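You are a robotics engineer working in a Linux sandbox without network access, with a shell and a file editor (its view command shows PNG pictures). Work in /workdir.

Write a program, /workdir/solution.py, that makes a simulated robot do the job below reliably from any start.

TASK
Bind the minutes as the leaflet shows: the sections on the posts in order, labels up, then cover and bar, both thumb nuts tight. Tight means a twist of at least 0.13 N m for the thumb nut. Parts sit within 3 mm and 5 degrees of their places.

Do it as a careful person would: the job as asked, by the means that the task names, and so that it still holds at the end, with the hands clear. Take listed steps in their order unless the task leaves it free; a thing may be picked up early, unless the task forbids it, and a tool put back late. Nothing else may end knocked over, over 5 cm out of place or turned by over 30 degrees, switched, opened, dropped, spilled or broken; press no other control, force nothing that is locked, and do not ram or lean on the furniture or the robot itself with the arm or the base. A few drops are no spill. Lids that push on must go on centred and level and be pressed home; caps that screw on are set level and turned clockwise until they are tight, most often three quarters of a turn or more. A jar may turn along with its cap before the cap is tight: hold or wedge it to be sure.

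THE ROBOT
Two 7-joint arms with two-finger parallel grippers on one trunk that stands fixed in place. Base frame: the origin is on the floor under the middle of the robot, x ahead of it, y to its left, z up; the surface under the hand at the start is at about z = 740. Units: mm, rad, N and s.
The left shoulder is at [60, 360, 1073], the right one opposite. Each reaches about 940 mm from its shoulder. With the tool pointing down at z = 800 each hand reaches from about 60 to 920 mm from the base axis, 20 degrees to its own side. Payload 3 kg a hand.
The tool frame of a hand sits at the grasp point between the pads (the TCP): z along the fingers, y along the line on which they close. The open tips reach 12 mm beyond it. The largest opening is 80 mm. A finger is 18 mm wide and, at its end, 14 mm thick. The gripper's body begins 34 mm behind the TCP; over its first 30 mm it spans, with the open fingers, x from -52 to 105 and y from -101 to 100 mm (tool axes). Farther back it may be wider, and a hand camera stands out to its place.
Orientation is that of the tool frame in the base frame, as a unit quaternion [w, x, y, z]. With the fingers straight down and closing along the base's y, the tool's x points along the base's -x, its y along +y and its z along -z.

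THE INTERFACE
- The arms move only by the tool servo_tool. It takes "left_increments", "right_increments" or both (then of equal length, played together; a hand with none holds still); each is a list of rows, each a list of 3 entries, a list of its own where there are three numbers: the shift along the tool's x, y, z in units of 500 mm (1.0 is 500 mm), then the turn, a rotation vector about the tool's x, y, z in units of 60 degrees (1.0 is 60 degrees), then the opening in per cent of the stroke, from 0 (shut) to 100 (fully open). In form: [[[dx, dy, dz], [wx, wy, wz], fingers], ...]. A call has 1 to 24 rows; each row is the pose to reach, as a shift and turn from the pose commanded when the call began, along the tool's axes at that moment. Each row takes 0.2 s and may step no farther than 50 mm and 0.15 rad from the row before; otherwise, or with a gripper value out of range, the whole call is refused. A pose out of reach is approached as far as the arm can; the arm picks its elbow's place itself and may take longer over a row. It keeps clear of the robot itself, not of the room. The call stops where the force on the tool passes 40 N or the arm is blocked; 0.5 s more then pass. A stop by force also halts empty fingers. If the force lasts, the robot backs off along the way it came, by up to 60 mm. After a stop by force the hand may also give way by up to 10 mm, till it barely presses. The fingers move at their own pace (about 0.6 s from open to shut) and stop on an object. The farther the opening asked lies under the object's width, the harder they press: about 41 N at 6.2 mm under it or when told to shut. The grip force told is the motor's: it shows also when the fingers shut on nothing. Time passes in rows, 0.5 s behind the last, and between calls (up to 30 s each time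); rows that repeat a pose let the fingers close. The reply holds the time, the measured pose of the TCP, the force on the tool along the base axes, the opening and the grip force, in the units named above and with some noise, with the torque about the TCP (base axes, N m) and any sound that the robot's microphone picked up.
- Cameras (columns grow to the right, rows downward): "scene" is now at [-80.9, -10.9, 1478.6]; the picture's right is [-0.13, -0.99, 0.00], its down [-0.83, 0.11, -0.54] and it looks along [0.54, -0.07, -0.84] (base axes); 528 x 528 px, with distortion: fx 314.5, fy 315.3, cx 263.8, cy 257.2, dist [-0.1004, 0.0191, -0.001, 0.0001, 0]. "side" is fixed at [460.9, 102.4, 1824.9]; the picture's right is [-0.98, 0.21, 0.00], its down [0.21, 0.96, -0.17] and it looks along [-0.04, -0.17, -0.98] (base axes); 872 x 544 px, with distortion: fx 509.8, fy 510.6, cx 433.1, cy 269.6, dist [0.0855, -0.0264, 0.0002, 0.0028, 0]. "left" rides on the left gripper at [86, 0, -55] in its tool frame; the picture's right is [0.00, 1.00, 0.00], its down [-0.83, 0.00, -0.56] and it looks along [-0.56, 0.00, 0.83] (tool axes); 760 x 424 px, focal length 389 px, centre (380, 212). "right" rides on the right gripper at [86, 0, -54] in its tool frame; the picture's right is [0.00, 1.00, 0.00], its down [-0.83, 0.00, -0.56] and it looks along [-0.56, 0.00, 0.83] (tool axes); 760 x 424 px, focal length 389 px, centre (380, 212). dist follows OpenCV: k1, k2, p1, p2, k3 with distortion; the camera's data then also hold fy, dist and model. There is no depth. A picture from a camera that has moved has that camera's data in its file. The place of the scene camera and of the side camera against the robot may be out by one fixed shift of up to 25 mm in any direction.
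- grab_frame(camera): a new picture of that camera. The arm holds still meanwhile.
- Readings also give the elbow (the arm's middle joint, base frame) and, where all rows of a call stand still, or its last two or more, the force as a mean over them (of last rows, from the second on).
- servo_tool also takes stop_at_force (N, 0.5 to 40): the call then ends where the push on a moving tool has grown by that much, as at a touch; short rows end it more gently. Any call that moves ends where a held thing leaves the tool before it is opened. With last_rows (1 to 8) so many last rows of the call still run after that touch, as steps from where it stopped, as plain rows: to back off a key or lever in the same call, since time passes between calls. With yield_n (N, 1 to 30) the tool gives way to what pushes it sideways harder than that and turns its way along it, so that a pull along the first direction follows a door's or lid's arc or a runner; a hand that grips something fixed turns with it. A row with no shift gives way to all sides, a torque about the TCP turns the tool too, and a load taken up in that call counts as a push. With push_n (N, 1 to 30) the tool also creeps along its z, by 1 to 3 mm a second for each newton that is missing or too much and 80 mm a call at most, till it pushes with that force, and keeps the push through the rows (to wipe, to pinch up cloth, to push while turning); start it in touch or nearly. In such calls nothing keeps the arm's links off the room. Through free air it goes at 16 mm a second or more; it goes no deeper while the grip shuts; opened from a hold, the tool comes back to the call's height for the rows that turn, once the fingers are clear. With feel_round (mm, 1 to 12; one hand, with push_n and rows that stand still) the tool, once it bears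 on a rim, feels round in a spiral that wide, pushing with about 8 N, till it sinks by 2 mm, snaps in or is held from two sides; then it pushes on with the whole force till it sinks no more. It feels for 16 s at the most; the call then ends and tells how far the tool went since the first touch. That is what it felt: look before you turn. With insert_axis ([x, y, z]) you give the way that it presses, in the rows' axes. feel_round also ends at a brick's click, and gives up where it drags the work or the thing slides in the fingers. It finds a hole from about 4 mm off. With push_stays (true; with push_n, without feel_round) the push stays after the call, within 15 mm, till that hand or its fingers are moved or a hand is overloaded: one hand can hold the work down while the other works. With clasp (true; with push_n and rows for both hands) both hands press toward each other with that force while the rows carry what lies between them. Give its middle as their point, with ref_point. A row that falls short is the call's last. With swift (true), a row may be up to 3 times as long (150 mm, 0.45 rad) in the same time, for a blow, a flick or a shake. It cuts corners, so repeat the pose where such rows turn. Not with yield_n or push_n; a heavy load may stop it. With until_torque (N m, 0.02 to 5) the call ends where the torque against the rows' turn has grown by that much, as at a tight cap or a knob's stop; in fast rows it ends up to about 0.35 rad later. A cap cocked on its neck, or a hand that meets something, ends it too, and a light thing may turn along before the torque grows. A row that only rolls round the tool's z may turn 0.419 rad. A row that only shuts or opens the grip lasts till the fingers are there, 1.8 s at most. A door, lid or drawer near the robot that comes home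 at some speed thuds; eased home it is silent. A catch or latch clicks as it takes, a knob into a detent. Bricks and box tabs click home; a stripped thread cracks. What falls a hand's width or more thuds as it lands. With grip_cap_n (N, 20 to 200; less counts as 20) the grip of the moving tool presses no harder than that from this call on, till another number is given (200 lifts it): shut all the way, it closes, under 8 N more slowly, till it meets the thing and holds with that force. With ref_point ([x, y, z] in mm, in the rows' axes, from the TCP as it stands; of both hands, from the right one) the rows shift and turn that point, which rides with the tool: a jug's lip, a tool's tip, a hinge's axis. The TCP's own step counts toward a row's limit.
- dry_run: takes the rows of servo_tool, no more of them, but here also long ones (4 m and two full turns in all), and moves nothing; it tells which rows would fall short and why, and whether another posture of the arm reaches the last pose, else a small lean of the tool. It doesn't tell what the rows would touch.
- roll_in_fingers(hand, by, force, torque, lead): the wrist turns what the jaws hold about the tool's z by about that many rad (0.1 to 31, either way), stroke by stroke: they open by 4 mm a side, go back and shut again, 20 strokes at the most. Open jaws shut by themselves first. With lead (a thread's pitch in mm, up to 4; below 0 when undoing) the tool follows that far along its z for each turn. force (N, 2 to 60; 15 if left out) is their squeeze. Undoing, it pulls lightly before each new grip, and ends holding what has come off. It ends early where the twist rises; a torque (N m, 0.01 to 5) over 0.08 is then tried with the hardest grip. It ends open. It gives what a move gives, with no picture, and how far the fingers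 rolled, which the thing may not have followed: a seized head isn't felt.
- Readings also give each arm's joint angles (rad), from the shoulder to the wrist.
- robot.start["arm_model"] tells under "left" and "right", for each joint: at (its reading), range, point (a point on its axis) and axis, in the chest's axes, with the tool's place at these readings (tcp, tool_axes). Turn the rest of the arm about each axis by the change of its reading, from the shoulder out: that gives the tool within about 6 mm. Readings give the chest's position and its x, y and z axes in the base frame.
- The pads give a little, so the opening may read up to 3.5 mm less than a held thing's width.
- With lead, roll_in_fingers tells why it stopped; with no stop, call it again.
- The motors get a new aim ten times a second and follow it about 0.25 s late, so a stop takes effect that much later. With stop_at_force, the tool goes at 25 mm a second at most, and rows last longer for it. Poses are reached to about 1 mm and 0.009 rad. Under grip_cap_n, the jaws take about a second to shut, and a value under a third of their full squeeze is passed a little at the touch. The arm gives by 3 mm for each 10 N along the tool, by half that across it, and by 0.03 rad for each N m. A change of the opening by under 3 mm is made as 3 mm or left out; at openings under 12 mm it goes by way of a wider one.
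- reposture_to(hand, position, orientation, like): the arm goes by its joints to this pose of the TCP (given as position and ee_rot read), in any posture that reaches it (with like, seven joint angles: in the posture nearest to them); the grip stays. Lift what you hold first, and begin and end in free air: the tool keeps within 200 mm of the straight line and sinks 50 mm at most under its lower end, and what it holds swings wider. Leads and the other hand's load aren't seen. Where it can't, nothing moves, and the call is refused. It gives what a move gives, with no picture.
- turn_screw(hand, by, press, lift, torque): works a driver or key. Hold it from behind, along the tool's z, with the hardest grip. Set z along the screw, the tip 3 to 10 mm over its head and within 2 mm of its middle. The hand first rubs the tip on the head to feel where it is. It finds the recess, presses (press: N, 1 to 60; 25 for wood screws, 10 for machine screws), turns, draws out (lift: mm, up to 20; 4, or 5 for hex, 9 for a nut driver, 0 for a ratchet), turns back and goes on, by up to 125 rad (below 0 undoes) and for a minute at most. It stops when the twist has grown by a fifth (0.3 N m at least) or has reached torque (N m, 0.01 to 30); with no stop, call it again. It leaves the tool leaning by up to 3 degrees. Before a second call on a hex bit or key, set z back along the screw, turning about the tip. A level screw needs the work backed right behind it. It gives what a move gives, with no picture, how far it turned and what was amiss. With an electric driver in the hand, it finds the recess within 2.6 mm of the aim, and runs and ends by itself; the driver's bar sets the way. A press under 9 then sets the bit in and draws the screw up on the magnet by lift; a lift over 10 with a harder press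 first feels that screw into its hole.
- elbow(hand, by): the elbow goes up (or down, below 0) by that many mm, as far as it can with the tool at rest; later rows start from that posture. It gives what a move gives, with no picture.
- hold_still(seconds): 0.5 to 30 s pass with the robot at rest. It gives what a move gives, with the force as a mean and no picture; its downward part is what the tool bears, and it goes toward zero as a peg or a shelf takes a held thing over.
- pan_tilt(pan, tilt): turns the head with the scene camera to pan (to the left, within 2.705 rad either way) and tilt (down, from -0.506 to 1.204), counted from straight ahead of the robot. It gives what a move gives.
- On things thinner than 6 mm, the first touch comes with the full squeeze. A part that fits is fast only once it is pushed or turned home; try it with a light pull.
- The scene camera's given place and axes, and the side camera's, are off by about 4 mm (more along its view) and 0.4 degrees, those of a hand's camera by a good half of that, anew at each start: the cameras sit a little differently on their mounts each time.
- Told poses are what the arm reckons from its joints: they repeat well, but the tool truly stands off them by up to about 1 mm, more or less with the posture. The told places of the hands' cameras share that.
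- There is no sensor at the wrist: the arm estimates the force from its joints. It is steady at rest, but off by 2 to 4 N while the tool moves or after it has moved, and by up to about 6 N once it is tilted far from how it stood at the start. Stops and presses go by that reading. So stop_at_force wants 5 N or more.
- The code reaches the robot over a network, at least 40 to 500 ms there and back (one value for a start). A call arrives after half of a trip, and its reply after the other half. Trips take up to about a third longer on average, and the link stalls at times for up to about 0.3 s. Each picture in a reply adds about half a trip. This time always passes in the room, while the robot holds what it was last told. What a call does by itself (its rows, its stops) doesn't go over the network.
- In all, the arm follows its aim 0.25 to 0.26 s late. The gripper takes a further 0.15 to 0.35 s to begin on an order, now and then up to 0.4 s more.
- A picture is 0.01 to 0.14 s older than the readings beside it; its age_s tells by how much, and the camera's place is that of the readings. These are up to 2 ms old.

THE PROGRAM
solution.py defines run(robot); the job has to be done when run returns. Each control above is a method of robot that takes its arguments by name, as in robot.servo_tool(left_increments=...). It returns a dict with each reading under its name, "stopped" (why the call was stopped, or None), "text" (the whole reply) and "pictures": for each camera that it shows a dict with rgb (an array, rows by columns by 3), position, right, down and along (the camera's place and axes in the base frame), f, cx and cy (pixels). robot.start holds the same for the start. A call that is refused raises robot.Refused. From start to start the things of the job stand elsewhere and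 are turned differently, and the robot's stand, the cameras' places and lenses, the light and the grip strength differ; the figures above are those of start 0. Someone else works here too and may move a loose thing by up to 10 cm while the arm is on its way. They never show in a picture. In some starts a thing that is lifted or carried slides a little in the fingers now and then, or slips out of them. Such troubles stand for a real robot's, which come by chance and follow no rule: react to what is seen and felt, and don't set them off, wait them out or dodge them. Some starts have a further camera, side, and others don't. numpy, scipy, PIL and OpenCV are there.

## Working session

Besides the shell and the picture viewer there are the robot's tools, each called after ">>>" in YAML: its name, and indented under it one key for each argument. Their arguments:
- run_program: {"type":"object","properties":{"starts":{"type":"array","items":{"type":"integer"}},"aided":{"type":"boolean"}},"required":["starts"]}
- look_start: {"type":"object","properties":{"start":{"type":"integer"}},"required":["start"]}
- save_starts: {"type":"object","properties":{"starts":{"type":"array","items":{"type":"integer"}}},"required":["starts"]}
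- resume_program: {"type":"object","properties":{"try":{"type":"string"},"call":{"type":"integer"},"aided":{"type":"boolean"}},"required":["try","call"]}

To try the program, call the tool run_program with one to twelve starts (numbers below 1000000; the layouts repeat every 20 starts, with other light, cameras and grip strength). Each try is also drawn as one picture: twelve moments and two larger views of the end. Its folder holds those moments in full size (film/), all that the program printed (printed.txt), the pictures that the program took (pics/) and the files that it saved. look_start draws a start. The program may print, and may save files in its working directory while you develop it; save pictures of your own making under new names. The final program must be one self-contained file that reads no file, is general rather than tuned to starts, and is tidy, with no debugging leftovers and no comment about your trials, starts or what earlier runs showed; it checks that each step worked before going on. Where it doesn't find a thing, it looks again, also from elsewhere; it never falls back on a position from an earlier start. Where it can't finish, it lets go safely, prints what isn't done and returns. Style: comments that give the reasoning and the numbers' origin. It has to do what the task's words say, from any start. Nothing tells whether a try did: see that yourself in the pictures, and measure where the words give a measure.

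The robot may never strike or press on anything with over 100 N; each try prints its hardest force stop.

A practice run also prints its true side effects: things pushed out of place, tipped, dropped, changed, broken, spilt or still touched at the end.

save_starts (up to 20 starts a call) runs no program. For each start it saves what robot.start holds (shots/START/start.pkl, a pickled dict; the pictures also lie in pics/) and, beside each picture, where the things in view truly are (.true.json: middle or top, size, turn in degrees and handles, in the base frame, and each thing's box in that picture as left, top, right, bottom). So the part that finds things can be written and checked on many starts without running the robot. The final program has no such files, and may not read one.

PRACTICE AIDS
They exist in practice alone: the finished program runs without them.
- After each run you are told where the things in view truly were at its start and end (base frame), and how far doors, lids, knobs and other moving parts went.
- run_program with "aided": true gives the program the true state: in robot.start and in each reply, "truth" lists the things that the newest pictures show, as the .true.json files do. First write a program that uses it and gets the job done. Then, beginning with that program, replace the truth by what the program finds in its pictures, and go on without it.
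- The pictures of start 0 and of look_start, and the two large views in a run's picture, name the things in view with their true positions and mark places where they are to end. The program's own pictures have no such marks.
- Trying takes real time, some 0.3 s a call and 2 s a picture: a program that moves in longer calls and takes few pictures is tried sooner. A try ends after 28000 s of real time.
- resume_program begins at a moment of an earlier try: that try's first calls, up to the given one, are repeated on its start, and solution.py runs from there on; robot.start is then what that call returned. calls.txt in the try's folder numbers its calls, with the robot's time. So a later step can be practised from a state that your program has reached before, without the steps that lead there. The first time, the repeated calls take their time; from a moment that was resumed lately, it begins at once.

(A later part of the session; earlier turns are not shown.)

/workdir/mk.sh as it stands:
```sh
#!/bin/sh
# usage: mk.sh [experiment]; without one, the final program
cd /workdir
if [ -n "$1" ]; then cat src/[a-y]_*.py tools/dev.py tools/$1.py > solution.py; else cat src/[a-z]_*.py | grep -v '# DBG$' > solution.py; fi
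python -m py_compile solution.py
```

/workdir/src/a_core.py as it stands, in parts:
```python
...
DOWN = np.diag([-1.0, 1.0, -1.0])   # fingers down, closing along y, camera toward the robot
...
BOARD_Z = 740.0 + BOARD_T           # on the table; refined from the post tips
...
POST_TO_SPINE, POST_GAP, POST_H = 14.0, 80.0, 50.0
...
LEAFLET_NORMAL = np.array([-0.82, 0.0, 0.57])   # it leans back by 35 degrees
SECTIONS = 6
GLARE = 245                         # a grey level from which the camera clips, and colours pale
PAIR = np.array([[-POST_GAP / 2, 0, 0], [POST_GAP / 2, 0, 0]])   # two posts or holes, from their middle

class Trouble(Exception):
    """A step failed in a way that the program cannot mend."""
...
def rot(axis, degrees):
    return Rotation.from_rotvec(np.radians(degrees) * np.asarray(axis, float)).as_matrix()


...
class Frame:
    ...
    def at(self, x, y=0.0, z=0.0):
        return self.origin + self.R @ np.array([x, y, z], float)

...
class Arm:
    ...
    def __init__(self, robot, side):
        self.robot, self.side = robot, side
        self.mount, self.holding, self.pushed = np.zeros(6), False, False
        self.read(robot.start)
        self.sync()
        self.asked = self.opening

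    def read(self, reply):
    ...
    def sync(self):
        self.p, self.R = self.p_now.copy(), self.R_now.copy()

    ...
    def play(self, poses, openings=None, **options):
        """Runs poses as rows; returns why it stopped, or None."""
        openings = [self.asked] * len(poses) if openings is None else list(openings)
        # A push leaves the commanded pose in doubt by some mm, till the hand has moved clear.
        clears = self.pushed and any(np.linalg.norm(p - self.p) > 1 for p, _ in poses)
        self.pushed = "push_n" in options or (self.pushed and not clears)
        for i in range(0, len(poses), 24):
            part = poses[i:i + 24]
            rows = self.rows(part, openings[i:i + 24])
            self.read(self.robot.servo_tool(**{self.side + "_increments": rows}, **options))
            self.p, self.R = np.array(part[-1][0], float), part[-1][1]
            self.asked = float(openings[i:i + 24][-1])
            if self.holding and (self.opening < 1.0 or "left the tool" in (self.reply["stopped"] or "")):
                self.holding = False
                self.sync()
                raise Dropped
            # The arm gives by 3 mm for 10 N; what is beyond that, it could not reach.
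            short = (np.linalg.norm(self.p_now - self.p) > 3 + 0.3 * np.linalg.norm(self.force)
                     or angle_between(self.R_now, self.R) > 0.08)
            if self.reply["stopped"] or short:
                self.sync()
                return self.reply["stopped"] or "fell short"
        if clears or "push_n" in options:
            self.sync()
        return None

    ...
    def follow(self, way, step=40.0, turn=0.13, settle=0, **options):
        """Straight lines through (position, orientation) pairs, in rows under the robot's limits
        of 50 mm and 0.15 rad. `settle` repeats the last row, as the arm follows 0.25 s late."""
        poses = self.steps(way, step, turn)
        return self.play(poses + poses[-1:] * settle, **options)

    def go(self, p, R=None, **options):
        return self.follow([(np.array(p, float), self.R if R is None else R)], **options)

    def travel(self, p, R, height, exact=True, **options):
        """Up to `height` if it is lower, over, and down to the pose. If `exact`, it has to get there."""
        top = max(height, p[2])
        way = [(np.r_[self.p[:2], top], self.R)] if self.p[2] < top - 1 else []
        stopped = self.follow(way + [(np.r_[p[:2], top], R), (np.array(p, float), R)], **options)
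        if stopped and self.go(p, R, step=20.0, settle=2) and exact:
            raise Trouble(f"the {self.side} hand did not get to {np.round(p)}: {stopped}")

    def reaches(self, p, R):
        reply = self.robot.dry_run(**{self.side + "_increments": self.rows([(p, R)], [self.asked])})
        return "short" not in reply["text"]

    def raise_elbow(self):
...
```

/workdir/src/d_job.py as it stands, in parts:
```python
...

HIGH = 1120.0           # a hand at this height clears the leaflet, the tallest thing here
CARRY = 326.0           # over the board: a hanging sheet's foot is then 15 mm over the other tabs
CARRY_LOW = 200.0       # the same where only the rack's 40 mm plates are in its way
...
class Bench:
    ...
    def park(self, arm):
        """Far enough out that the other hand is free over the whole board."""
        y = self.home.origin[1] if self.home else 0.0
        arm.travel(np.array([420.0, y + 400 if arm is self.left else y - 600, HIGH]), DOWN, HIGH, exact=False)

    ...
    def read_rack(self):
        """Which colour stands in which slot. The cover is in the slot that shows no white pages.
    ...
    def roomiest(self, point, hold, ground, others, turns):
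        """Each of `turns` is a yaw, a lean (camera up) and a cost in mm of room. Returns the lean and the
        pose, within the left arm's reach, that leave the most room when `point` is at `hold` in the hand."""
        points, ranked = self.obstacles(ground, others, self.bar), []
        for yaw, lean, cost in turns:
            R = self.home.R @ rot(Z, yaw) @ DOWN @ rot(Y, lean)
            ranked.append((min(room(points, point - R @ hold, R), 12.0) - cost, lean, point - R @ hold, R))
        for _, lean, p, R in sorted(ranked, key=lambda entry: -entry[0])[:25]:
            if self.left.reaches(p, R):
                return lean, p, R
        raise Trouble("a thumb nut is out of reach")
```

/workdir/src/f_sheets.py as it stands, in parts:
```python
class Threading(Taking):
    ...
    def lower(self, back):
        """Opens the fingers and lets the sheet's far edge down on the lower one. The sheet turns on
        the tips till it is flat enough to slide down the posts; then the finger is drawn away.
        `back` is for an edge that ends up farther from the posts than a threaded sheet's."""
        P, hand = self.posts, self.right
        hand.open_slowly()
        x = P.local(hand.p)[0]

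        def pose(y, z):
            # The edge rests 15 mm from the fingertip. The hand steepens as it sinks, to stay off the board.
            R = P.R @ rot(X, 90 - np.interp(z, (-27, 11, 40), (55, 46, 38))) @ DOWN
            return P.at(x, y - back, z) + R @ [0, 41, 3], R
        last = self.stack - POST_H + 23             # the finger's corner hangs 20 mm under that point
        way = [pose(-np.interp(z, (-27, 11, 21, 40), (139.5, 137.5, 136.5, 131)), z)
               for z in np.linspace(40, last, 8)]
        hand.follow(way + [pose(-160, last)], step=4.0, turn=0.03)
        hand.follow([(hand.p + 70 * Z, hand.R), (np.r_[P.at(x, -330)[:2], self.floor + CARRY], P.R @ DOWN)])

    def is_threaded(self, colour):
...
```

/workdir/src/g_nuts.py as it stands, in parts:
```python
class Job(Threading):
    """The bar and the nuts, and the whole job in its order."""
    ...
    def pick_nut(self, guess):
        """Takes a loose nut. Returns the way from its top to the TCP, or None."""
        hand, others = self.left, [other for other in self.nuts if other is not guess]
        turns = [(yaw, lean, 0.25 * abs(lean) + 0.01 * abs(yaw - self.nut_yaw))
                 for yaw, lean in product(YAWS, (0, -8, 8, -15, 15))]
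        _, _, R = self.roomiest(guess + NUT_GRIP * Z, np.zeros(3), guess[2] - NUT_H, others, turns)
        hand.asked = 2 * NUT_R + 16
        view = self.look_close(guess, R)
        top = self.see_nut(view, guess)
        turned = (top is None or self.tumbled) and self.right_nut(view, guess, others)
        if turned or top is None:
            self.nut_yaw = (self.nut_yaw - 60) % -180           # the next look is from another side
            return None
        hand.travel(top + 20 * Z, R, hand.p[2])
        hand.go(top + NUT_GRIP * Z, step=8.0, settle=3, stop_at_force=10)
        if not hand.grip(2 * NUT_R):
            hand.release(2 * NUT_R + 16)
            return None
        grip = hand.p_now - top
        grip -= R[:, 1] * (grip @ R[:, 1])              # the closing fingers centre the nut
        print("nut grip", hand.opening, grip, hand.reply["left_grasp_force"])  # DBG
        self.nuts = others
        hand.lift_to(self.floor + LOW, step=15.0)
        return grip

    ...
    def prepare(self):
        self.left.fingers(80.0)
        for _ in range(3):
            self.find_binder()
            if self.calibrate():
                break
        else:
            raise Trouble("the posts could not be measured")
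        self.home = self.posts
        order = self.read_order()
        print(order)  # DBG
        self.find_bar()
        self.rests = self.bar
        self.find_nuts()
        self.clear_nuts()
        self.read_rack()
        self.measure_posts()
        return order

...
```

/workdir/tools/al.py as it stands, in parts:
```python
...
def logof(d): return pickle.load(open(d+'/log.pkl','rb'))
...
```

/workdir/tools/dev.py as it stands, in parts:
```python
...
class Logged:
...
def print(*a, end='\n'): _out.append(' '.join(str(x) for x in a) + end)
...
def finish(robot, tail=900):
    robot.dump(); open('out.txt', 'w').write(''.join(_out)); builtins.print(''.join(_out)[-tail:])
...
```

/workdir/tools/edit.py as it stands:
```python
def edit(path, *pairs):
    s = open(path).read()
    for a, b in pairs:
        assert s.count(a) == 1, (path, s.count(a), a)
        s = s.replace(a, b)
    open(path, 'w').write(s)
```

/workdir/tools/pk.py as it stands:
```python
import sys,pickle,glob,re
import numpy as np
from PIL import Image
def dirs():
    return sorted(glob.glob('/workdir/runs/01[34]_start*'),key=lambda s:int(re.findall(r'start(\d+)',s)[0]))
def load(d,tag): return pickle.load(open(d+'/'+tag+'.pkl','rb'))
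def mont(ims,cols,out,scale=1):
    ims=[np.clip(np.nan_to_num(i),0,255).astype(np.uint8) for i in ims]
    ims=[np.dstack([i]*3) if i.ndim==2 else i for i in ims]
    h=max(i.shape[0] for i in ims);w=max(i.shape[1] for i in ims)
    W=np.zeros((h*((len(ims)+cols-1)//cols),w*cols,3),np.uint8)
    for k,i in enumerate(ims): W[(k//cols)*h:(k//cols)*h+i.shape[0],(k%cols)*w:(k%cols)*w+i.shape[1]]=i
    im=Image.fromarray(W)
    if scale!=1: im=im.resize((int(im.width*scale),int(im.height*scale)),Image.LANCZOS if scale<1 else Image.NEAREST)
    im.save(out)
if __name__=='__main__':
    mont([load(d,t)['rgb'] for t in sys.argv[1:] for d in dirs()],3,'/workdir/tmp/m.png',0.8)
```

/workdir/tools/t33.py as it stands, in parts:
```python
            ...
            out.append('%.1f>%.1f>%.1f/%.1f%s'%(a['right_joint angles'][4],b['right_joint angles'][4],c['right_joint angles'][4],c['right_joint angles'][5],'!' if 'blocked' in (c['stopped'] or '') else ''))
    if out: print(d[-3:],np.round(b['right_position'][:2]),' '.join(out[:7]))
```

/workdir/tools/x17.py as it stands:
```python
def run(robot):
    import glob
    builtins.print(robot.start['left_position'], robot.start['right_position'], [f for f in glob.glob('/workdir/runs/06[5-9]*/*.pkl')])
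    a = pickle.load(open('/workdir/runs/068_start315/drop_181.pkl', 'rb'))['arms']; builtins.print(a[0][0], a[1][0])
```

>>> resume_program:
  try: "087_start450"
  call: 275

```text
start 450: the program ran to its end; ended at 477 s after 6 calls; force stops 0; side effects: none; picture: runs/089_start450/film.png
truly, at the start (base frame, mm): orange section middle [408.0, -118.0, 829.0], turned 40.0 degrees; purple section middle [408.0, -235.0, 829.0], turned 39.0 degrees; blue section middle [408.0, -40.0, 829.0], turned 39.0 degrees; green section middle [408.0, -157.0, 829.0], turned 38.0 degrees; yellow section middle [408.0, -79.0, 829.0], turned 37.0 degrees; red section middle [408.0, -196.0, 829.0], turned 37.0 degrees; binder cover middle [408.0, -274.0, 825.0], turned -53.0 degrees; clamp bar middle [418.0, 310.0, 763.0], turned -90.0 degrees; thumb nut middle [382.0, 487.0, 756.0], turned -36.0 degrees; thumb nut middle [418.0, 257.0, 756.0], turned 144.0 degrees; binder leaflet middle [668.0, 167.0, 873.0], turned -90.0 degrees; binder back middle [423.0, 120.0, 774.0], turned -90.0 degrees; binding board middle [388.0, 100.0, 764.0], turned -90.0 degrees; loudspeaker middle [713.0, -450.0, 816.0], turned -90.0 degrees; white plug middle [585.0, -454.0, 747.0], turned -90.0 degrees
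truly, at the end (base frame, mm): orange section middle [422.0, 198.0, 755.0], turned -91.0 degrees; purple section middle [408.0, -235.0, 829.0], turned 48.0 degrees; blue section middle [408.0, -40.0, 829.0], turned 47.0 degrees; green section middle [408.0, -157.0, 829.0], turned 47.0 degrees; yellow section middle [408.0, -79.0, 829.0], turned 46.0 degrees; red section middle [408.0, -196.0, 829.0], turned 45.0 degrees; binder cover middle [408.0, -274.0, 825.0], turned -46.0 degrees; clamp bar middle [418.0, 310.0, 763.0], turned -90.0 degrees; thumb nut middle [382.0, 487.0, 756.0], turned -36.0 degrees; thumb nut middle [418.0, 412.0, 756.0], turned 144.0 degrees; binder back middle [421.0, 204.0, 774.0], turned -91.0 degrees; binding board middle [388.0, 100.0, 764.0], turned -90.0 degrees; binder leaflet middle [668.0, 167.0, 873.0], turned -90.0 degrees
start [422.4 139.9 795.8] [ 0.14  1.06  0.99  1.71  2.15 -0.38 -1.65] [345.1, -251.0, 1189.1] None []
raised [422.3 139.9 795.9] [ 0.18  1.02  0.91  1.67  2.38 -0.35 -1.85] [339.0, -243.0, 1194.9] None ['right hand out of reach, approached as far as the arm can: row 1']
raised [422.4 139.8 795.7] [ 0.18  1.02  0.91  1.67  2.38 -0.35 -1.85] [340.0, -244.0, 1194.8] None ['right hand out of reach, approached as far as the arm can: row 1']
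right hand would fall short: row 1 (row 1: joint 5, 6 at its end (1 is at the shoulder); short by 231.0 mm and 0.419 rad; another posture of the arm reaches the last pose)
None
travel [422.3 134.1 955. ] [ 0.13  0.74  0.93  1.61  2.87 -0.56 -2.17] [298.0, -261.0, 1274.1] None ['right hand out of reach, approached as far as the arm can: row 1 (row 1: the arm would meet the other arm; short by 12.0 mm and 0.035 rad)']
reposture [ 420.3  -68.1 1075.1] [ 0.14 -0.29  0.51  2.33  0.16  1.07  0.55] [34.1, -323.0, 1396.1] None []
20.3, -68.1, 1075.1]
right_ee_rot: [-0.002, 0.0, 1.0, 0.0]
right_force: [0.1, 0.5, 0.1]
right_moment: [0.02, -0.05, -0.17]
right_opening: 80.0
right_grasp_force: 0.0
right_joint angles: [0.14, -0.288, 0.51, 2.334, 0.162, 1.07, 0.553]
right_elbow: [34.1, -323.0, 1396.1]
chest position: [0.0, -0.1, 1072.8]
chest axes: [[1.0, 0.0, 0.0], [0.0, 1.0, 0.0], [0.0, 0.0, 1.0]]
head pan, tilt: [0.148, 0.953]
```

```bash
cd /workdir && python - <<'E'
import sys; sys.path.insert(0,'tools')
from al import *
import collections,re
C=collections.Counter()
for d in sorted(glob.glob('runs/08[3-6]_*'))+sorted(glob.glob('runs/07[0-9]_*')):
    try: L=logof(d)
    except Exception: continue
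    for e in L:
        t=e['reply'].get('text','')
        if e['name']=='servo_tool' and 'out of reach' in t:
            l=[x for x in t.split('\n') if 'out of reach' in x][0]
            why=re.sub(r'[\d.]+ mm.*','',l.split('(',1)[1].split(':',1)[1]) if '(' in l else '-'
            C[(l[:5],e['where'][-1],why[:70])]+=1
for k,v in C.most_common(): print(v,k)
E
```

```text
198 ('left ', 'look_from', ' the arm is stretched; short by ')
67 ('left ', 'shift_binder', ' the arm would meet the other arm; short by ')
7 ('left ', 'pick_nut', ' joint 4 at its end (1 is at the shoulder); short by ')
7 ('left ', 'look_close', ' joint 4 at its end (1 is at the shoulder); short by ')
6 ('left ', 'lift_to', ' joint 4 at its end (1 is at the shoulder); short by ')
5 ('left ', 'drag', ' joint 1 at its end (1 is at the shoulder); short by ')
5 ('left ', 'drag', ' joint 1, 2 at its end (1 is at the shoulder); short by ')
4 ('left ', 'look_from', ' the arm would meet the other arm; short by ')
3 ('left ', '_run_code', ' the arm is stretched; short by ')
2 ('left ', 'park', ' the arm is stretched; short by ')
2 ('left ', 'drag', ' the arm is stretched; short by ')
1 ('right', 'carry', ' the arm would meet the other arm; short by ')
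1 ('left ', 'lift_to', " the arm would meet the robot's body; short by ")
1 ('left ', 'park', ' joint 1 at its end (1 is at the shoulder); short by ')
```

```bash
cd /workdir && python - <<'E'
import sys; sys.path.insert(0,'tools')
from al import *
import collections,re
k=0
for d in sorted(glob.glob('runs/08[3-6]_*'))+sorted(glob.glob('runs/07[0-9]_*')):
    try: L=logof(d)
    except Exception: continue
    for e in L:
        t=e['reply'].get('text','')
        if e['name']=='servo_tool' and 'out of reach' in t:
            l=[x for x in t.split('\n') if 'out of reach' in x][0]
            if 'stretched' in l and e['where'][-1]=='look_from': continue
            if e['where'][-1]=='shift_binder':
                k+=1
                if k%6: continue
            print(d[5:],e['n'],e['where'],l[55:].replace('(1 is at the shoulder)',''),e['reply']['left_position'],e['reply']['right_position'])
E
```

```text
083_start416 26 ['get_ready', 'shift_binder'] n: row 2 (row 2: the arm would meet the other arm; short by 11.0 mm and 0.035 rad) [472.7, 68.9, 851.3] [416.2, -91.0, 1100.1]
083_start420 302 ['set_nut', 'pick_nut'] n: row 1 (row 1: joint 4 at its end ; short by 8.0 mm and 0.0 rad) [327.0, 235.4, 812.4] [420.0, -567.6, 1119.5]
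083_start420 306 ['pick_nut', 'lift_to'] n: row 3 (row 3: joint 4 at its end ; short by 6.0 mm and 0.0 rad) [321.7, 235.3, 803.9] [420.1, -567.5, 1119.4]
083_start420 307 ['set_nut', 'look_close'] n: row 1 (row 1: joint 4 at its end ; short by 21.0 mm and 0.0 rad) [321.7, 235.1, 804.4] [420.1, -567.5, 1119.5]
084_start405 55 ['get_ready', 'shift_binder'] n: row 2 (row 2: the arm would meet the other arm; short by 11.0 mm and 0.035 rad) [572.8, 119.7, 851.8] [515.5, -40.4, 1099.4]
084_start423 248 ['set_nut', 'pick_nut'] n: row 1 (row 1: joint 4 at its end ; short by 11.0 mm and 0.0 rad) [304.9, 328.8, 813.7] [419.9, -518.6, 1118.6]
084_start423 252 ['pick_nut', 'lift_to'] n: row 3 (row 3: joint 4 at its end ; short by 10.0 mm and 0.0 rad) [295.8, 331.2, 799.9] [420.3, -518.1, 1118.4]
084_start423 253 ['set_nut', 'look_close'] n: row 1 (row 1: joint 4 at its end ; short by 23.0 mm and 0.0 rad) [296.2, 330.9, 800.8] [420.2, -519.0, 1118.5]
084_start427 37 ['get_ready', 'shift_binder'] n: row 2 (row 2: the arm would meet the other arm; short by 11.0 mm and 0.035 rad) [622.4, 19.8, 851.1] [565.9, -141.5, 1098.5]
084_start428 357 ['clear_hands', 'park'] n: row 1 (row 1: the arm is stretched; short by 25.0 mm and 0.0 rad) [684.5, 77.1, 949.4] [418.7, -517.2, 1119.2]
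085_start422 26 ['get_ready', 'shift_binder'] n: row 2 (row 2: the arm would meet the other arm; short by 11.0 mm and 0.035 rad) [571.6, 21.0, 851.6] [515.8, -140.2, 1099.5]
085_start422 205 ['measure_posts', 'look_from'] n: row 2 (row 2: the arm would meet the other arm; short by 9.0 mm and 0.0 rad) [572.8, 96.9, 892.2] [569.8, -25.8, 948.9]
085_start422 206 ['measure_posts', 'look_from'] n: row 1 (row 1: the arm would meet the other arm; short by 10.0 mm and 0.0 rad) [572.9, 96.4, 892.0] [569.8, -25.9, 948.7]
085_start437 37 ['get_ready', 'shift_binder'] n: row 2 (row 2: the arm would meet the other arm; short by 11.0 mm and 0.035 rad) [572.9, 70.4, 850.8] [516.8, -90.4, 1098.5]
085_start438 96 ['thread', 'carry'] an: row 6 (row 6: the arm would meet the other arm; short by 27.0 mm and 0.0 rad) [474.1, 289.1, 890.8] [412.7, 74.1, 1016.3]
085_start440 304 ['set_nut', 'pick_nut'] n: row 1 (row 1: joint 4 at its end ; short by 8.0 mm and 0.0 rad) [327.1, 234.5, 812.4] [419.9, -568.2, 1117.3]
085_start440 308 ['pick_nut', 'lift_to'] n: row 3 (row 3: joint 4 at its end ; short by 7.0 mm and 0.0 rad) [319.0, 236.4, 802.8] [420.0, -568.1, 1117.3]
085_start440 309 ['set_nut', 'look_close'] n: row 1 (row 1: joint 4 at its end ; short by 23.0 mm and 0.0 rad) [319.0, 236.1, 802.8] [419.9, -568.1, 1117.4]
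086_start428 26 ['get_ready', 'shift_binder'] n: row 2 (row 2: the arm would meet the other arm; short by 11.0 mm and 0.035 rad) [623.0, 70.7, 851.3] [566.5, -90.5, 1099.6]
086_start443 250 ['set_nut', 'pick_nut'] n: row 1 (row 1: joint 4 at its end ; short by 9.0 mm and 0.0 rad) [304.3, 330.5, 812.7] [420.8, -518.2, 1120.3]
086_start443 254 ['pick_nut', 'lift_to'] n: row 3 (row 3: joint 4 at its end ; short by 10.0 mm and 0.0 rad) [296.1, 330.1, 800.0] [420.7, -518.4, 1120.2]
086_start443 255 ['set_nut', 'look_close'] n: row 1 (row 1: joint 4 at its end ; short by 24.0 mm and 0.0 rad) [297.0, 330.0, 800.9] [420.6, -518.6, 1120.2]
086_start448 26 ['get_ready', 'shift_binder'] n: row 2 (row 2: the arm would meet the other arm; short by 9.0 mm and 0.035 rad) [622.8, 69.4, 850.7] [567.1, -91.6, 1099.4]
073_start315 27 ['_run_module_as_main', '_run_code'] n: row 13 (row 13: the arm is stretched; short by 5.0 mm and 0.14 rad) [653.7, 334.4, 899.0] [420.4, -468.5, 1117.2]
073_start315 28 ['_run_module_as_main', '_run_code'] n: row 1 (row 1: the arm is stretched; short by 14.0 mm and 0.07 rad) [654.0, 335.0, 898.1] [420.4, -468.3, 1117.3]
073_start315 29 ['_run_module_as_main', '_run_code'] n: row 4 (row 4: the arm is stretched; short by 10.0 mm and 0.0 rad) [653.5, 335.5, 868.5] [420.3, -468.3, 1117.3]
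076_start400 26 ['get_ready', 'shift_binder'] n: row 2 (row 2: the arm would meet the other arm; short by 11.0 mm and 0.035 rad) [423.9, 19.3, 851.5] [367.1, -140.8, 1099.4]
076_start400 281 ['set_nut', 'pick_nut'] n: row 1 (row 1: joint 4 at its end ; short by 8.0 mm and 0.0 rad) [327.9, 235.2, 812.3] [418.8, -568.3, 1119.7]
076_start400 285 ['pick_nut', 'lift_to'] n: row 3 (row 3: joint 4 at its end ; short by 6.0 mm and 0.0 rad) [320.5, 235.0, 803.6] [418.8, -568.3, 1119.7]
076_start400 286 ['set_nut', 'look_close'] n: row 1 (row 1: joint 4 at its end ; short by 23.0 mm and 0.0 rad) [320.4, 234.8, 803.6] [418.8, -568.3, 1119.8]
076_start403 225 ['set_nut', 'pick_nut'] n: row 1 (row 1: joint 4 at its end ; short by 9.0 mm and 0.0 rad) [304.9, 330.7, 812.0] [418.0, -517.7, 1118.0]
076_start403 229 ['pick_nut', 'lift_to'] n: row 3 (row 3: joint 4 at its end ; short by 10.0 mm and 0.0 rad) [295.9, 331.6, 799.3] [418.6, -516.6, 1118.0]
076_start403 230 ['set_nut', 'look_close'] n: row 1 (row 1: joint 4 at its end ; short by 24.0 mm and 0.0 rad) [296.9, 331.0, 800.1] [418.2, -517.2, 1117.8]
076_start406 37 ['get_ready', 'shift_binder'] n: row 2 (row 2: the arm would meet the other arm; short by 11.0 mm and 0.035 rad) [474.6, -29.4, 851.3] [419.1, -190.7, 1099.3]
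076_start409 263 ['take_from_top', 'drag'] n: row 11 (row 11: the arm is stretched; short by 23.0 mm and 0.017 rad) [637.0, -197.6, 961.5] [419.5, -566.3, 1120.1]
076_start409 264 ['take_from_top', 'drag'] n: row 1 (row 1: the arm is stretched; short by 11.0 mm and 0.0 rad) [636.5, -198.3, 960.9] [419.8, -566.1, 1120.0]
076_start409 267 ['clear_hands', 'park'] n: row 1 (row 1: the arm is stretched; short by 29.0 mm and 0.0 rad) [635.5, -196.9, 971.8] [419.8, -566.2, 1120.0]
076_start411 283 ['set_nut', 'pick_nut'] n: row 1 (row 1: joint 4 at its end ; short by 11.0 mm and 0.0 rad) [352.7, 392.6, 812.5] [422.3, -419.2, 1117.5]
076_start411 287 ['pick_nut', 'lift_to'] n: row 3 (row 3: the arm would meet the robot's body; short by 11.0 mm and 0.0 rad) [340.6, 392.4, 798.3] [422.3, -419.4, 1117.6]
076_start411 288 ['set_nut', 'look_close'] n: row 1 (row 1: joint 4 at its end ; short by 25.0 mm and 0.0 rad) [340.5, 392.9, 797.9] [422.3, -419.1, 1117.6]
077_start401 37 ['get_ready', 'shift_binder'] n: row 2 (row 2: the arm would meet the other arm; short by 11.0 mm and 0.035 rad) [574.4, 119.5, 852.0] [517.7, -41.4, 1099.8]
077_start406 369 ['take_from_top', 'drag'] n: row 8 (row 8: joint 1 at its end ; short by 12.0 mm and 0.017 rad) [466.4, -111.7, 948.6] [419.1, -617.3, 1120.7]
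077_start406 370 ['take_from_top', 'drag'] n: row 1 (row 1: joint 1 at its end ; short by 18.0 mm and 0.0 rad) [467.1, -111.5, 946.3] [419.2, -617.3, 1120.7]
077_start409 172 ['take_from_top', 'drag'] n: row 8 (row 8: joint 1 at its end ; short by 9.0 mm and 0.0 rad) [596.4, -66.5, 947.9] [419.6, -564.9, 1121.7]
077_start409 173 ['take_from_top', 'drag'] n: row 1 (row 1: joint 1 at its end ; short by 15.0 mm and 0.0 rad) [596.9, -66.6, 944.7] [419.4, -564.8, 1121.8]
077_start410 127 ['measure_posts', 'look_from'] n: row 2 (row 2: the arm would meet the other arm; short by 12.0 mm and 0.0 rad) [422.9, 248.2, 890.4] [420.1, 125.7, 948.6]
077_start410 128 ['measure_posts', 'look_from'] n: row 1 (row 1: the arm would meet the other arm; short by 12.0 mm and 0.0 rad) [422.6, 245.9, 890.6] [420.1, 124.5, 948.3]
077_start412 167 ['take_from_top', 'drag'] n: row 10 (row 10: joint 1 at its end ; short by 23.0 mm and 0.0 rad) [465.1, -103.4, 902.4] [418.9, -568.6, 1119.2]
077_start412 169 ['take_from_top', 'drag'] n: row 3 (row 3: joint 1, 2 at its end ; short by 4.0 mm and 0.0 rad) [461.5, -102.5, 768.9] [418.9, -568.5, 1119.2]
077_start412 170 ['take_from_top', 'drag'] n: row 1 (row 1: joint 1, 2 at its end ; short by 4.0 mm and 0.0 rad) [461.6, -102.5, 768.7] [418.9, -568.6, 1119.2]
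077_start412 215 ['take_from_top', 'drag'] n: row 4 (row 4: joint 1, 2 at its end ; short by 4.0 mm and 0.0 rad) [462.3, -102.2, 768.4] [419.3, -568.4, 1119.2]
077_start412 216 ['take_from_top', 'drag'] n: row 1 (row 1: joint 1, 2 at its end ; short by 4.0 mm and 0.0 rad) [462.3, -102.1, 768.4] [419.3, -568.4, 1119.2]
077_start415 177 ['take_from_top', 'drag'] n: row 9 (row 9: joint 1, 2 at its end ; short by 4.0 mm and 0.0 rad) [618.6, -38.5, 765.8] [420.0, -468.0, 1118.7]
077_start415 180 ['seek_in_rack', 'park'] n: row 7 (row 7: joint 1 at its end ; short by 36.0 mm and 0.0 rad) [617.3, -39.6, 1048.8] [420.1, -468.1, 1118.6]
078_start401 37 ['get_ready', 'shift_binder'] n: row 2 (row 2: the arm would meet the other arm; short by 11.0 mm and 0.035 rad) [573.9, 120.3, 852.2] [517.9, -41.2, 1099.3]
```

```bash
cd /workdir && grep -n "reaches\|\.travel(" src/*.py | cut -c1-140 && python - <<'E'
import sys; sys.path.insert(0,'tools')
from edit import edit
edit('src/a_core.py',('''        """Up to `height` if it is lower, over, and down to the pose. If `exact`, it has to get there."""
        top = max(height, p[2])
        way = [(np.r_[self.p[:2], top], self.R)] if self.p[2] < top - 1 else []
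        stopped = self.follow(way + [(np.r_[p[:2], top], R), (np.array(p, float), R)], **options)
        if stopped and self.go(p, R, step=20.0, settle=2) and exact:
            raise Trouble(f"the {self.side} hand did not get to {np.round(p)}: {stopped}")

    def reaches(self, p, R):
        reply = self.robot.dry_run(**{self.side + "_increments": self.rows([(p, R)], [self.asked])})
        return "short" not in reply["text"]
''','''        """Up to `height` if it is lower, over, and down to the pose; corners that are out of reach
        are cut. If `exact`, it has to get there."""
        top = max(height, p[2])
        way = [(np.r_[self.p[:2], top], self.R)] if self.p[2] < top - 1 else []
        way += [(np.r_[p[:2], top], R), (np.array(p, float), R)]
        stopped = self.follow(way, **options)
        for rest in (way[-2:], way[-1:]):
            stopped = stopped and self.follow(rest, step=20.0, settle=2)
        if stopped and self.unwind(p, R):
            stopped = self.go(p, R, step=20.0, settle=2)
        if stopped and exact:
            raise Trouble(f"the {self.side} hand did not get to {np.round(p)}: {stopped}")

    def unwind(self, p, R):
        """If a joint has run to its end far short of a pose, the arm goes by its joints to high over
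        that pose, in a posture like its first. That needs free air. Returns whether it did."""
        stuck = "at its end" in self.reply["text"] and np.linalg.norm(self.p_now - p) > 50
        if not stuck or self.p_now[2] < BOARD_Z + 140:
            return False
        x, y, z, w = Rotation.from_matrix(R).as_quat()
        with suppress(self.robot.Refused):
            self.read(self.robot.reposture_to(hand=self.side, position=[*p[:2], max(p[2], BOARD_Z + 320)],
                                              orientation=[w, x, y, z], like=self.first_joints))
            self.sync()
            return True
        return False

    def reaches(self, p, R):
        """Whether the hand can come down to this pose from 50 mm over it."""
        rows = self.rows([(p + 50 * Z, R), (p, R)], [self.asked] * 2)
        return "short" not in self.robot.dry_run(**{self.side + "_increments": rows})["text"]
'''),("""        self.mount, self.holding, self.pushed = np.zeros(6), False, False
""","""        self.mount, self.holding, self.pushed = np.zeros(6), False, False
        self.first_joints = robot.start[side + "_joint angles"]
"""))
edit('src/f_sheets.py',("""        hand.follow([(hand.p + 70 * Z, hand.R), (np.r_[P.at(x, -330)[:2], self.floor + CARRY], P.R @ DOWN)])
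""","""        away = P.at(x, -330, CARRY - POST_H), P.R @ DOWN
        if hand.follow([(hand.p + 70 * Z, hand.R), away]):
            hand.unwind(*away)
"""))
edit('src/g_nuts.py',("""        self.read_rack()
""","""        self.read_rack()
        self.park(self.right)
"""))
E
cat > tools/x12.py <<'E'
def run(robot):
    robot = Logged(robot); job = Job(robot); h = job.right
    h.first_joints = [-0.152, -0.515, 0.049, 2.751, 0.03, 0.906, -0.126]
    def show(t): print(t, h.p_now, np.round(h.reply['right_joint angles'], 2), h.reply['right_elbow'], h.reply.get('stopped'), [l for l in h.reply['text'].split('\n') if 'reach' in l or 'postur' in l or 'elbow ' in l])
    show('start')
    h.travel(np.array([420., -200, 1000]), DOWN, 1075); show('travel')
    l = job.left
    for x in (330, 296, 270, 250):
        print(x, [[int(l.reaches(np.array([x, 330., 765]), rot(Z, yaw) @ DOWN @ rot(Y, lean))) for lean in (0, -8, 8, -15, 15)] for yaw in (0, -90, -165)])
    finish(robot, 3500)
E
./mk.sh x12 && echo BUILT
```

```text
src/a_core.py:246:    def reaches(self, p, R):
src/d_job.py:10:NEAR = 235.0            # the same, so that a fallen sheet reaches from the rack on to the stack
src/d_job.py:60:        arm.travel(*camera_pose(np.array(eye, float), target, right), height, exact=False, **options)
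src/d_job.py:66:        arm.travel(np.array([420.0, y + 400 if arm is self.left else y - 600, HIGH]), DOWN, HIGH, exact=False)
src/d_job.py:100:        hand.travel(P.at(0, 0, FINGER_TIP + 8), P.R @ ACROSS, P.origin[2] + 45)
src/d_job.py:113:            self.left.travel(p, R, P.origin[2] + (45 if views else 150), exact=False, settle=3)
src/d_job.py:227:        self.left.travel(point + R @ [-20, 0, -50], R, self.floor + LOW, settle=3)
src/d_job.py:300:            if self.left.reaches(p, R):
src/e_fallen.py:42:            hand.travel(P.at(0, -touch - 8 * side, low), P.R @ ACROSS, P.origin[2] + 45)
src/e_fallen.py:57:        hand.travel(at.at(0, 0, 44), at.R @ DOWN, self.floor + CARRY)
src/e_fallen.py:153:        if self.rack.local(middle)[1] < 0:                      # over the rack, the right arm reaches better
src/e_fallen.py:158:        hand.travel(sheet.at(aside, 0, FINGER_TIP + clear), sheet.R @ across, height)
src/e_fallen.py:177:        hand.travel(P.at(0, 0, FINGER_TIP + 15), P.R @ ACROSS, P.origin[2] + 45)
src/e_fallen.py:205:        hand.travel(start + 130 * Z, self.rack.R @ DOWN, self.floor + CARRY)
src/e_fallen.py:207:        hand.travel(start + 8 * outward - (swing.depths[0] + 10) * R[:, 2], R, hand.p[2], settle=2)
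src/e_fallen.py:227:            hand.travel(self.rack.at(0, 25, CARRY), hand.R, self.floor + CARRY)
src/f_sheets.py:119:        self.left.travel(*self.watch_pose(), self.floor + 260, settle=3)
src/f_sheets.py:152:            hand.travel(P.at(0, touch + 10, -16), P.R @ ACROSS, P.origin[2] + 45)
src/g_nuts.py:9:        hand.travel(spot + 12 * Z, hand.R, self.floor + LOW)
src/g_nuts.py:64:        hand.travel(press + 10 * Z, axes @ ACROSS, self.floor + LOW)
src/g_nuts.py:81:        hand.travel(p + 15 * Z, R, hand.p[2] - 25)
src/g_nuts.py:105:                hand.travel(touch + 20 * Z, P.R @ DOWN, self.floor + LOW)
src/g_nuts.py:148:        hand.travel(p + 25 * Z, R, self.floor + LOW + 40)
src/g_nuts.py:155:            hand.travel(p + 25 * Z, R, hand.p[2])
src/g_nuts.py:174:        hand.travel(top + 20 * Z, R, hand.p[2])
src/g_nuts.py:285:                hand.travel(tip + above, self.home.R @ ACROSS, self.floor + LOW, step=15.0)
BUILT
```

>>> resume_program:
  try: "087_start450"
  call: 276

```text
start 450: the program ran to its end; ended at 484 s after 65 calls; force stops 0; side effects: none; picture: runs/090_start450/film.png
truly, at the start (base frame, mm): orange section middle [408.0, -118.0, 829.0], turned 40.0 degrees; purple section middle [408.0, -235.0, 829.0], turned 39.0 degrees; blue section middle [408.0, -40.0, 829.0], turned 39.0 degrees; green section middle [408.0, -157.0, 829.0], turned 38.0 degrees; yellow section middle [408.0, -79.0, 829.0], turned 37.0 degrees; red section middle [408.0, -196.0, 829.0], turned 37.0 degrees; binder cover middle [408.0, -274.0, 825.0], turned -53.0 degrees; clamp bar middle [418.0, 310.0, 763.0], turned -90.0 degrees; thumb nut middle [382.0, 487.0, 756.0], turned -36.0 degrees; thumb nut middle [418.0, 257.0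, 756.0], turned 144.0 degrees; binder leaflet middle [668.0, 167.0, 873.0], turned -90.0 degrees; binder back middle [423.0, 120.0, 774.0], turned -90.0 degrees; binding board middle [388.0, 100.0, 764.0], turned -90.0 degrees; loudspeaker middle [713.0, -450.0, 816.0], turned -90.0 degrees; white plug middle [585.0, -454.0, 747.0], turned -90.0 degrees
truly, at the end (base frame, mm): orange section middle [422.0, 198.0, 755.0], turned -91.0 degrees; purple section middle [408.0, -235.0, 829.0], turned 48.0 degrees; blue section middle [411.0, -40.0, 829.0], turned -43.0 degrees; green section middle [408.0, -157.0, 829.0], turned 46.0 degrees; yellow section middle [408.0, -79.0, 829.0], turned 46.0 degrees; red section middle [408.0, -196.0, 829.0], turned 45.0 degrees; binder cover middle [408.0, -274.0, 825.0], turned -42.0 degrees; clamp bar middle [418.0, 310.0, 763.0], turned -90.0 degrees; thumb nut middle [382.0, 487.0, 756.0], turned -36.0 degrees; thumb nut middle [418.0, 412.0, 756.0], turned 144.0 degrees; binder back middle [421.0, 204.0, 774.0], turned -91.0 degrees; binding board middle [388.0, 100.0, 764.0], turned -90.0 degrees; binder leaflet middle [668.0, 167.0, 873.0], turned -90.0 degrees; white plug middle [585.0, -454.0, 747.0], turned -90.0 degrees; white lead middle [494.0, -490.0, 743.0]; white plug middle [585.0, -526.0, 747.0], turned -90.0 degrees
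start [421.7  93.6 913.3] [ 0.17  0.71  0.81  1.69  2.87 -0.57 -2.18] [294.1, -259.0, 1277.1] None ['right hand out of reach, approached as far as the arm can: row 4 (row 4: joint 5, 6 at its end (1 is at the shoulder); short by 7.0 mm and 0.017 rad)']
travel [ 419.3 -199.7 1000.2] [-0.03 -0.41  0.46  2.66  0.24  0.87  0.24] [2.0, -322.0, 1392.1] None []
330 [[1, 1, 1, 1, 1], [1, 1, 1, 1, 1], [1, 1, 1, 1, 1]]
296 [[0, 0, 1, 0, 1], [0, 0, 0, 0, 1], [0, 1, 0, 1, 0]]
270 [[0, 0, 0, 0, 1], [0, 0, 0, 0, 0], [0, 0, 0, 1, 0]]
250 [[0, 0, 0, 0, 0], [0, 0, 0, 0, 0], [0, 0, 0, 0, 0]]
```

```bash
cd /workdir && python - <<'E'
import sys; sys.path.insert(0,'tools')
from edit import edit
edit('src/a_core.py',('''        if stopped and self.unwind(p, R):
            stopped = self.go(p, R, step=20.0, settle=2)
''','''        if stopped and self.unwind(p, R):
            stopped = self.follow(way[-2:], settle=2)
'''),('''        """If a joint has run to its end far short of a pose, the arm goes by its joints to high over
        that pose, in a posture like its first. That needs free air. Returns whether it did."""
''','''        """If a joint has run to its end far short of a pose, the arm rises by its joints into a
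        posture like its first. That needs free air. Returns whether it did."""
'''),("position=[*p[:2], max(p[2], BOARD_Z + 320)],","position=[*self.p_now[:2], HIGH],"),
("SECTIONS = 6\n","SECTIONS = 6\nHIGH = 1120.0                       # a hand at this height clears the leaflet, the tallest thing here\n"))
edit('src/d_job.py',("HIGH = 1120.0           # a hand at this height clears the leaflet, the tallest thing here\n",""),
("key=lambda entry: -entry[0])[:25]:","key=lambda entry: -entry[0]):"))
edit('src/f_sheets.py',("""        if hand.follow([(hand.p + 70 * Z, hand.R), away]):
            hand.unwind(*away)
""","""        if hand.follow([(hand.p + 70 * Z, hand.R), away]) and hand.unwind(*away):
            hand.go(*away)
"""))
edit('src/g_nuts.py',("(0, -8, 8, -15, 15))]","(0, -8, 8, -15, 15, 24))]"))
E
sed -i 's/(0, -8, 8, -15, 15)\]/(0, -8, 8, -15, 15, 24)]/' tools/x12.py; ./mk.sh x12 && echo BUILT
```

```text
BUILT
```

>>> resume_program:
  try: "087_start450"
  call: 276

```text
start 450: the program ran to its end; ended at 487 s after 77 calls; force stops 0; side effects: none; picture: runs/091_start450/film.png
truly, at the start (base frame, mm): orange section middle [408.0, -118.0, 829.0], turned 40.0 degrees; purple section middle [408.0, -235.0, 829.0], turned 39.0 degrees; blue section middle [408.0, -40.0, 829.0], turned 39.0 degrees; green section middle [408.0, -157.0, 829.0], turned 38.0 degrees; yellow section middle [408.0, -79.0, 829.0], turned 37.0 degrees; red section middle [408.0, -196.0, 829.0], turned 37.0 degrees; binder cover middle [408.0, -274.0, 825.0], turned -53.0 degrees; clamp bar middle [418.0, 310.0, 763.0], turned -90.0 degrees; thumb nut middle [382.0, 487.0, 756.0], turned -36.0 degrees; thumb nut middle [418.0, 257.0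, 756.0], turned 144.0 degrees; binder leaflet middle [668.0, 167.0, 873.0], turned -90.0 degrees; binder back middle [423.0, 120.0, 774.0], turned -90.0 degrees; binding board middle [388.0, 100.0, 764.0], turned -90.0 degrees; loudspeaker middle [713.0, -450.0, 816.0], turned -90.0 degrees; white plug middle [585.0, -454.0, 747.0], turned -90.0 degrees
truly, at the end (base frame, mm): orange section middle [422.0, 198.0, 755.0], turned -91.0 degrees; purple section middle [408.0, -235.0, 829.0], turned 48.0 degrees; blue section middle [408.0, -40.0, 829.0], turned 47.0 degrees; green section middle [408.0, -157.0, 829.0], turned 47.0 degrees; yellow section middle [408.0, -79.0, 829.0], turned 46.0 degrees; red section middle [408.0, -196.0, 829.0], turned 45.0 degrees; binder cover middle [408.0, -274.0, 825.0], turned -46.0 degrees; clamp bar middle [418.0, 310.0, 763.0], turned -90.0 degrees; thumb nut middle [382.0, 487.0, 756.0], turned -36.0 degrees; thumb nut middle [418.0, 412.0, 756.0], turned 144.0 degrees; binder back middle [421.0, 204.0, 774.0], turned -91.0 degrees; binding board middle [388.0, 100.0, 764.0], turned -90.0 degrees; binder leaflet middle [668.0, 167.0, 873.0], turned -90.0 degrees; white plug middle [585.0, -454.0, 747.0], turned -90.0 degrees; white lead middle [494.0, -490.0, 743.0]; white plug middle [585.0, -526.0, 747.0], turned -90.0 degrees
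start [421.7  93.6 913.3] [ 0.17  0.71  0.81  1.69  2.87 -0.57 -2.18] [294.1, -259.0, 1277.1] None ['right hand out of reach, approached as far as the arm can: row 4 (row 4: joint 5, 6 at its end (1 is at the shoulder); short by 7.0 mm and 0.017 rad)']
travel [ 420.2 -200.4  999.9] [ 0.42 -0.37  0.    2.66 -0.    0.85  0.42] [25.0, -375.1, 1397.0] None []
330 [[1, 1, 1, 1, 1, 1], [1, 1, 1, 1, 1, 1], [1, 1, 1, 1, 1, 1]]
296 [[0, 0, 1, 0, 1, 1], [0, 0, 0, 0, 1, 1], [0, 1, 0, 1, 0, 1]]
270 [[0, 0, 0, 0, 1, 1], [0, 0, 0, 0, 0, 0], [0, 0, 0, 1, 0, 0]]
250 [[0, 0, 0, 0, 0, 1], [0, 0, 0, 0, 0, 0], [0, 0, 0, 0, 0, 0]]
```

```bash
cd /workdir && ./mk.sh x6 && echo BUILT
```

```text
BUILT
```

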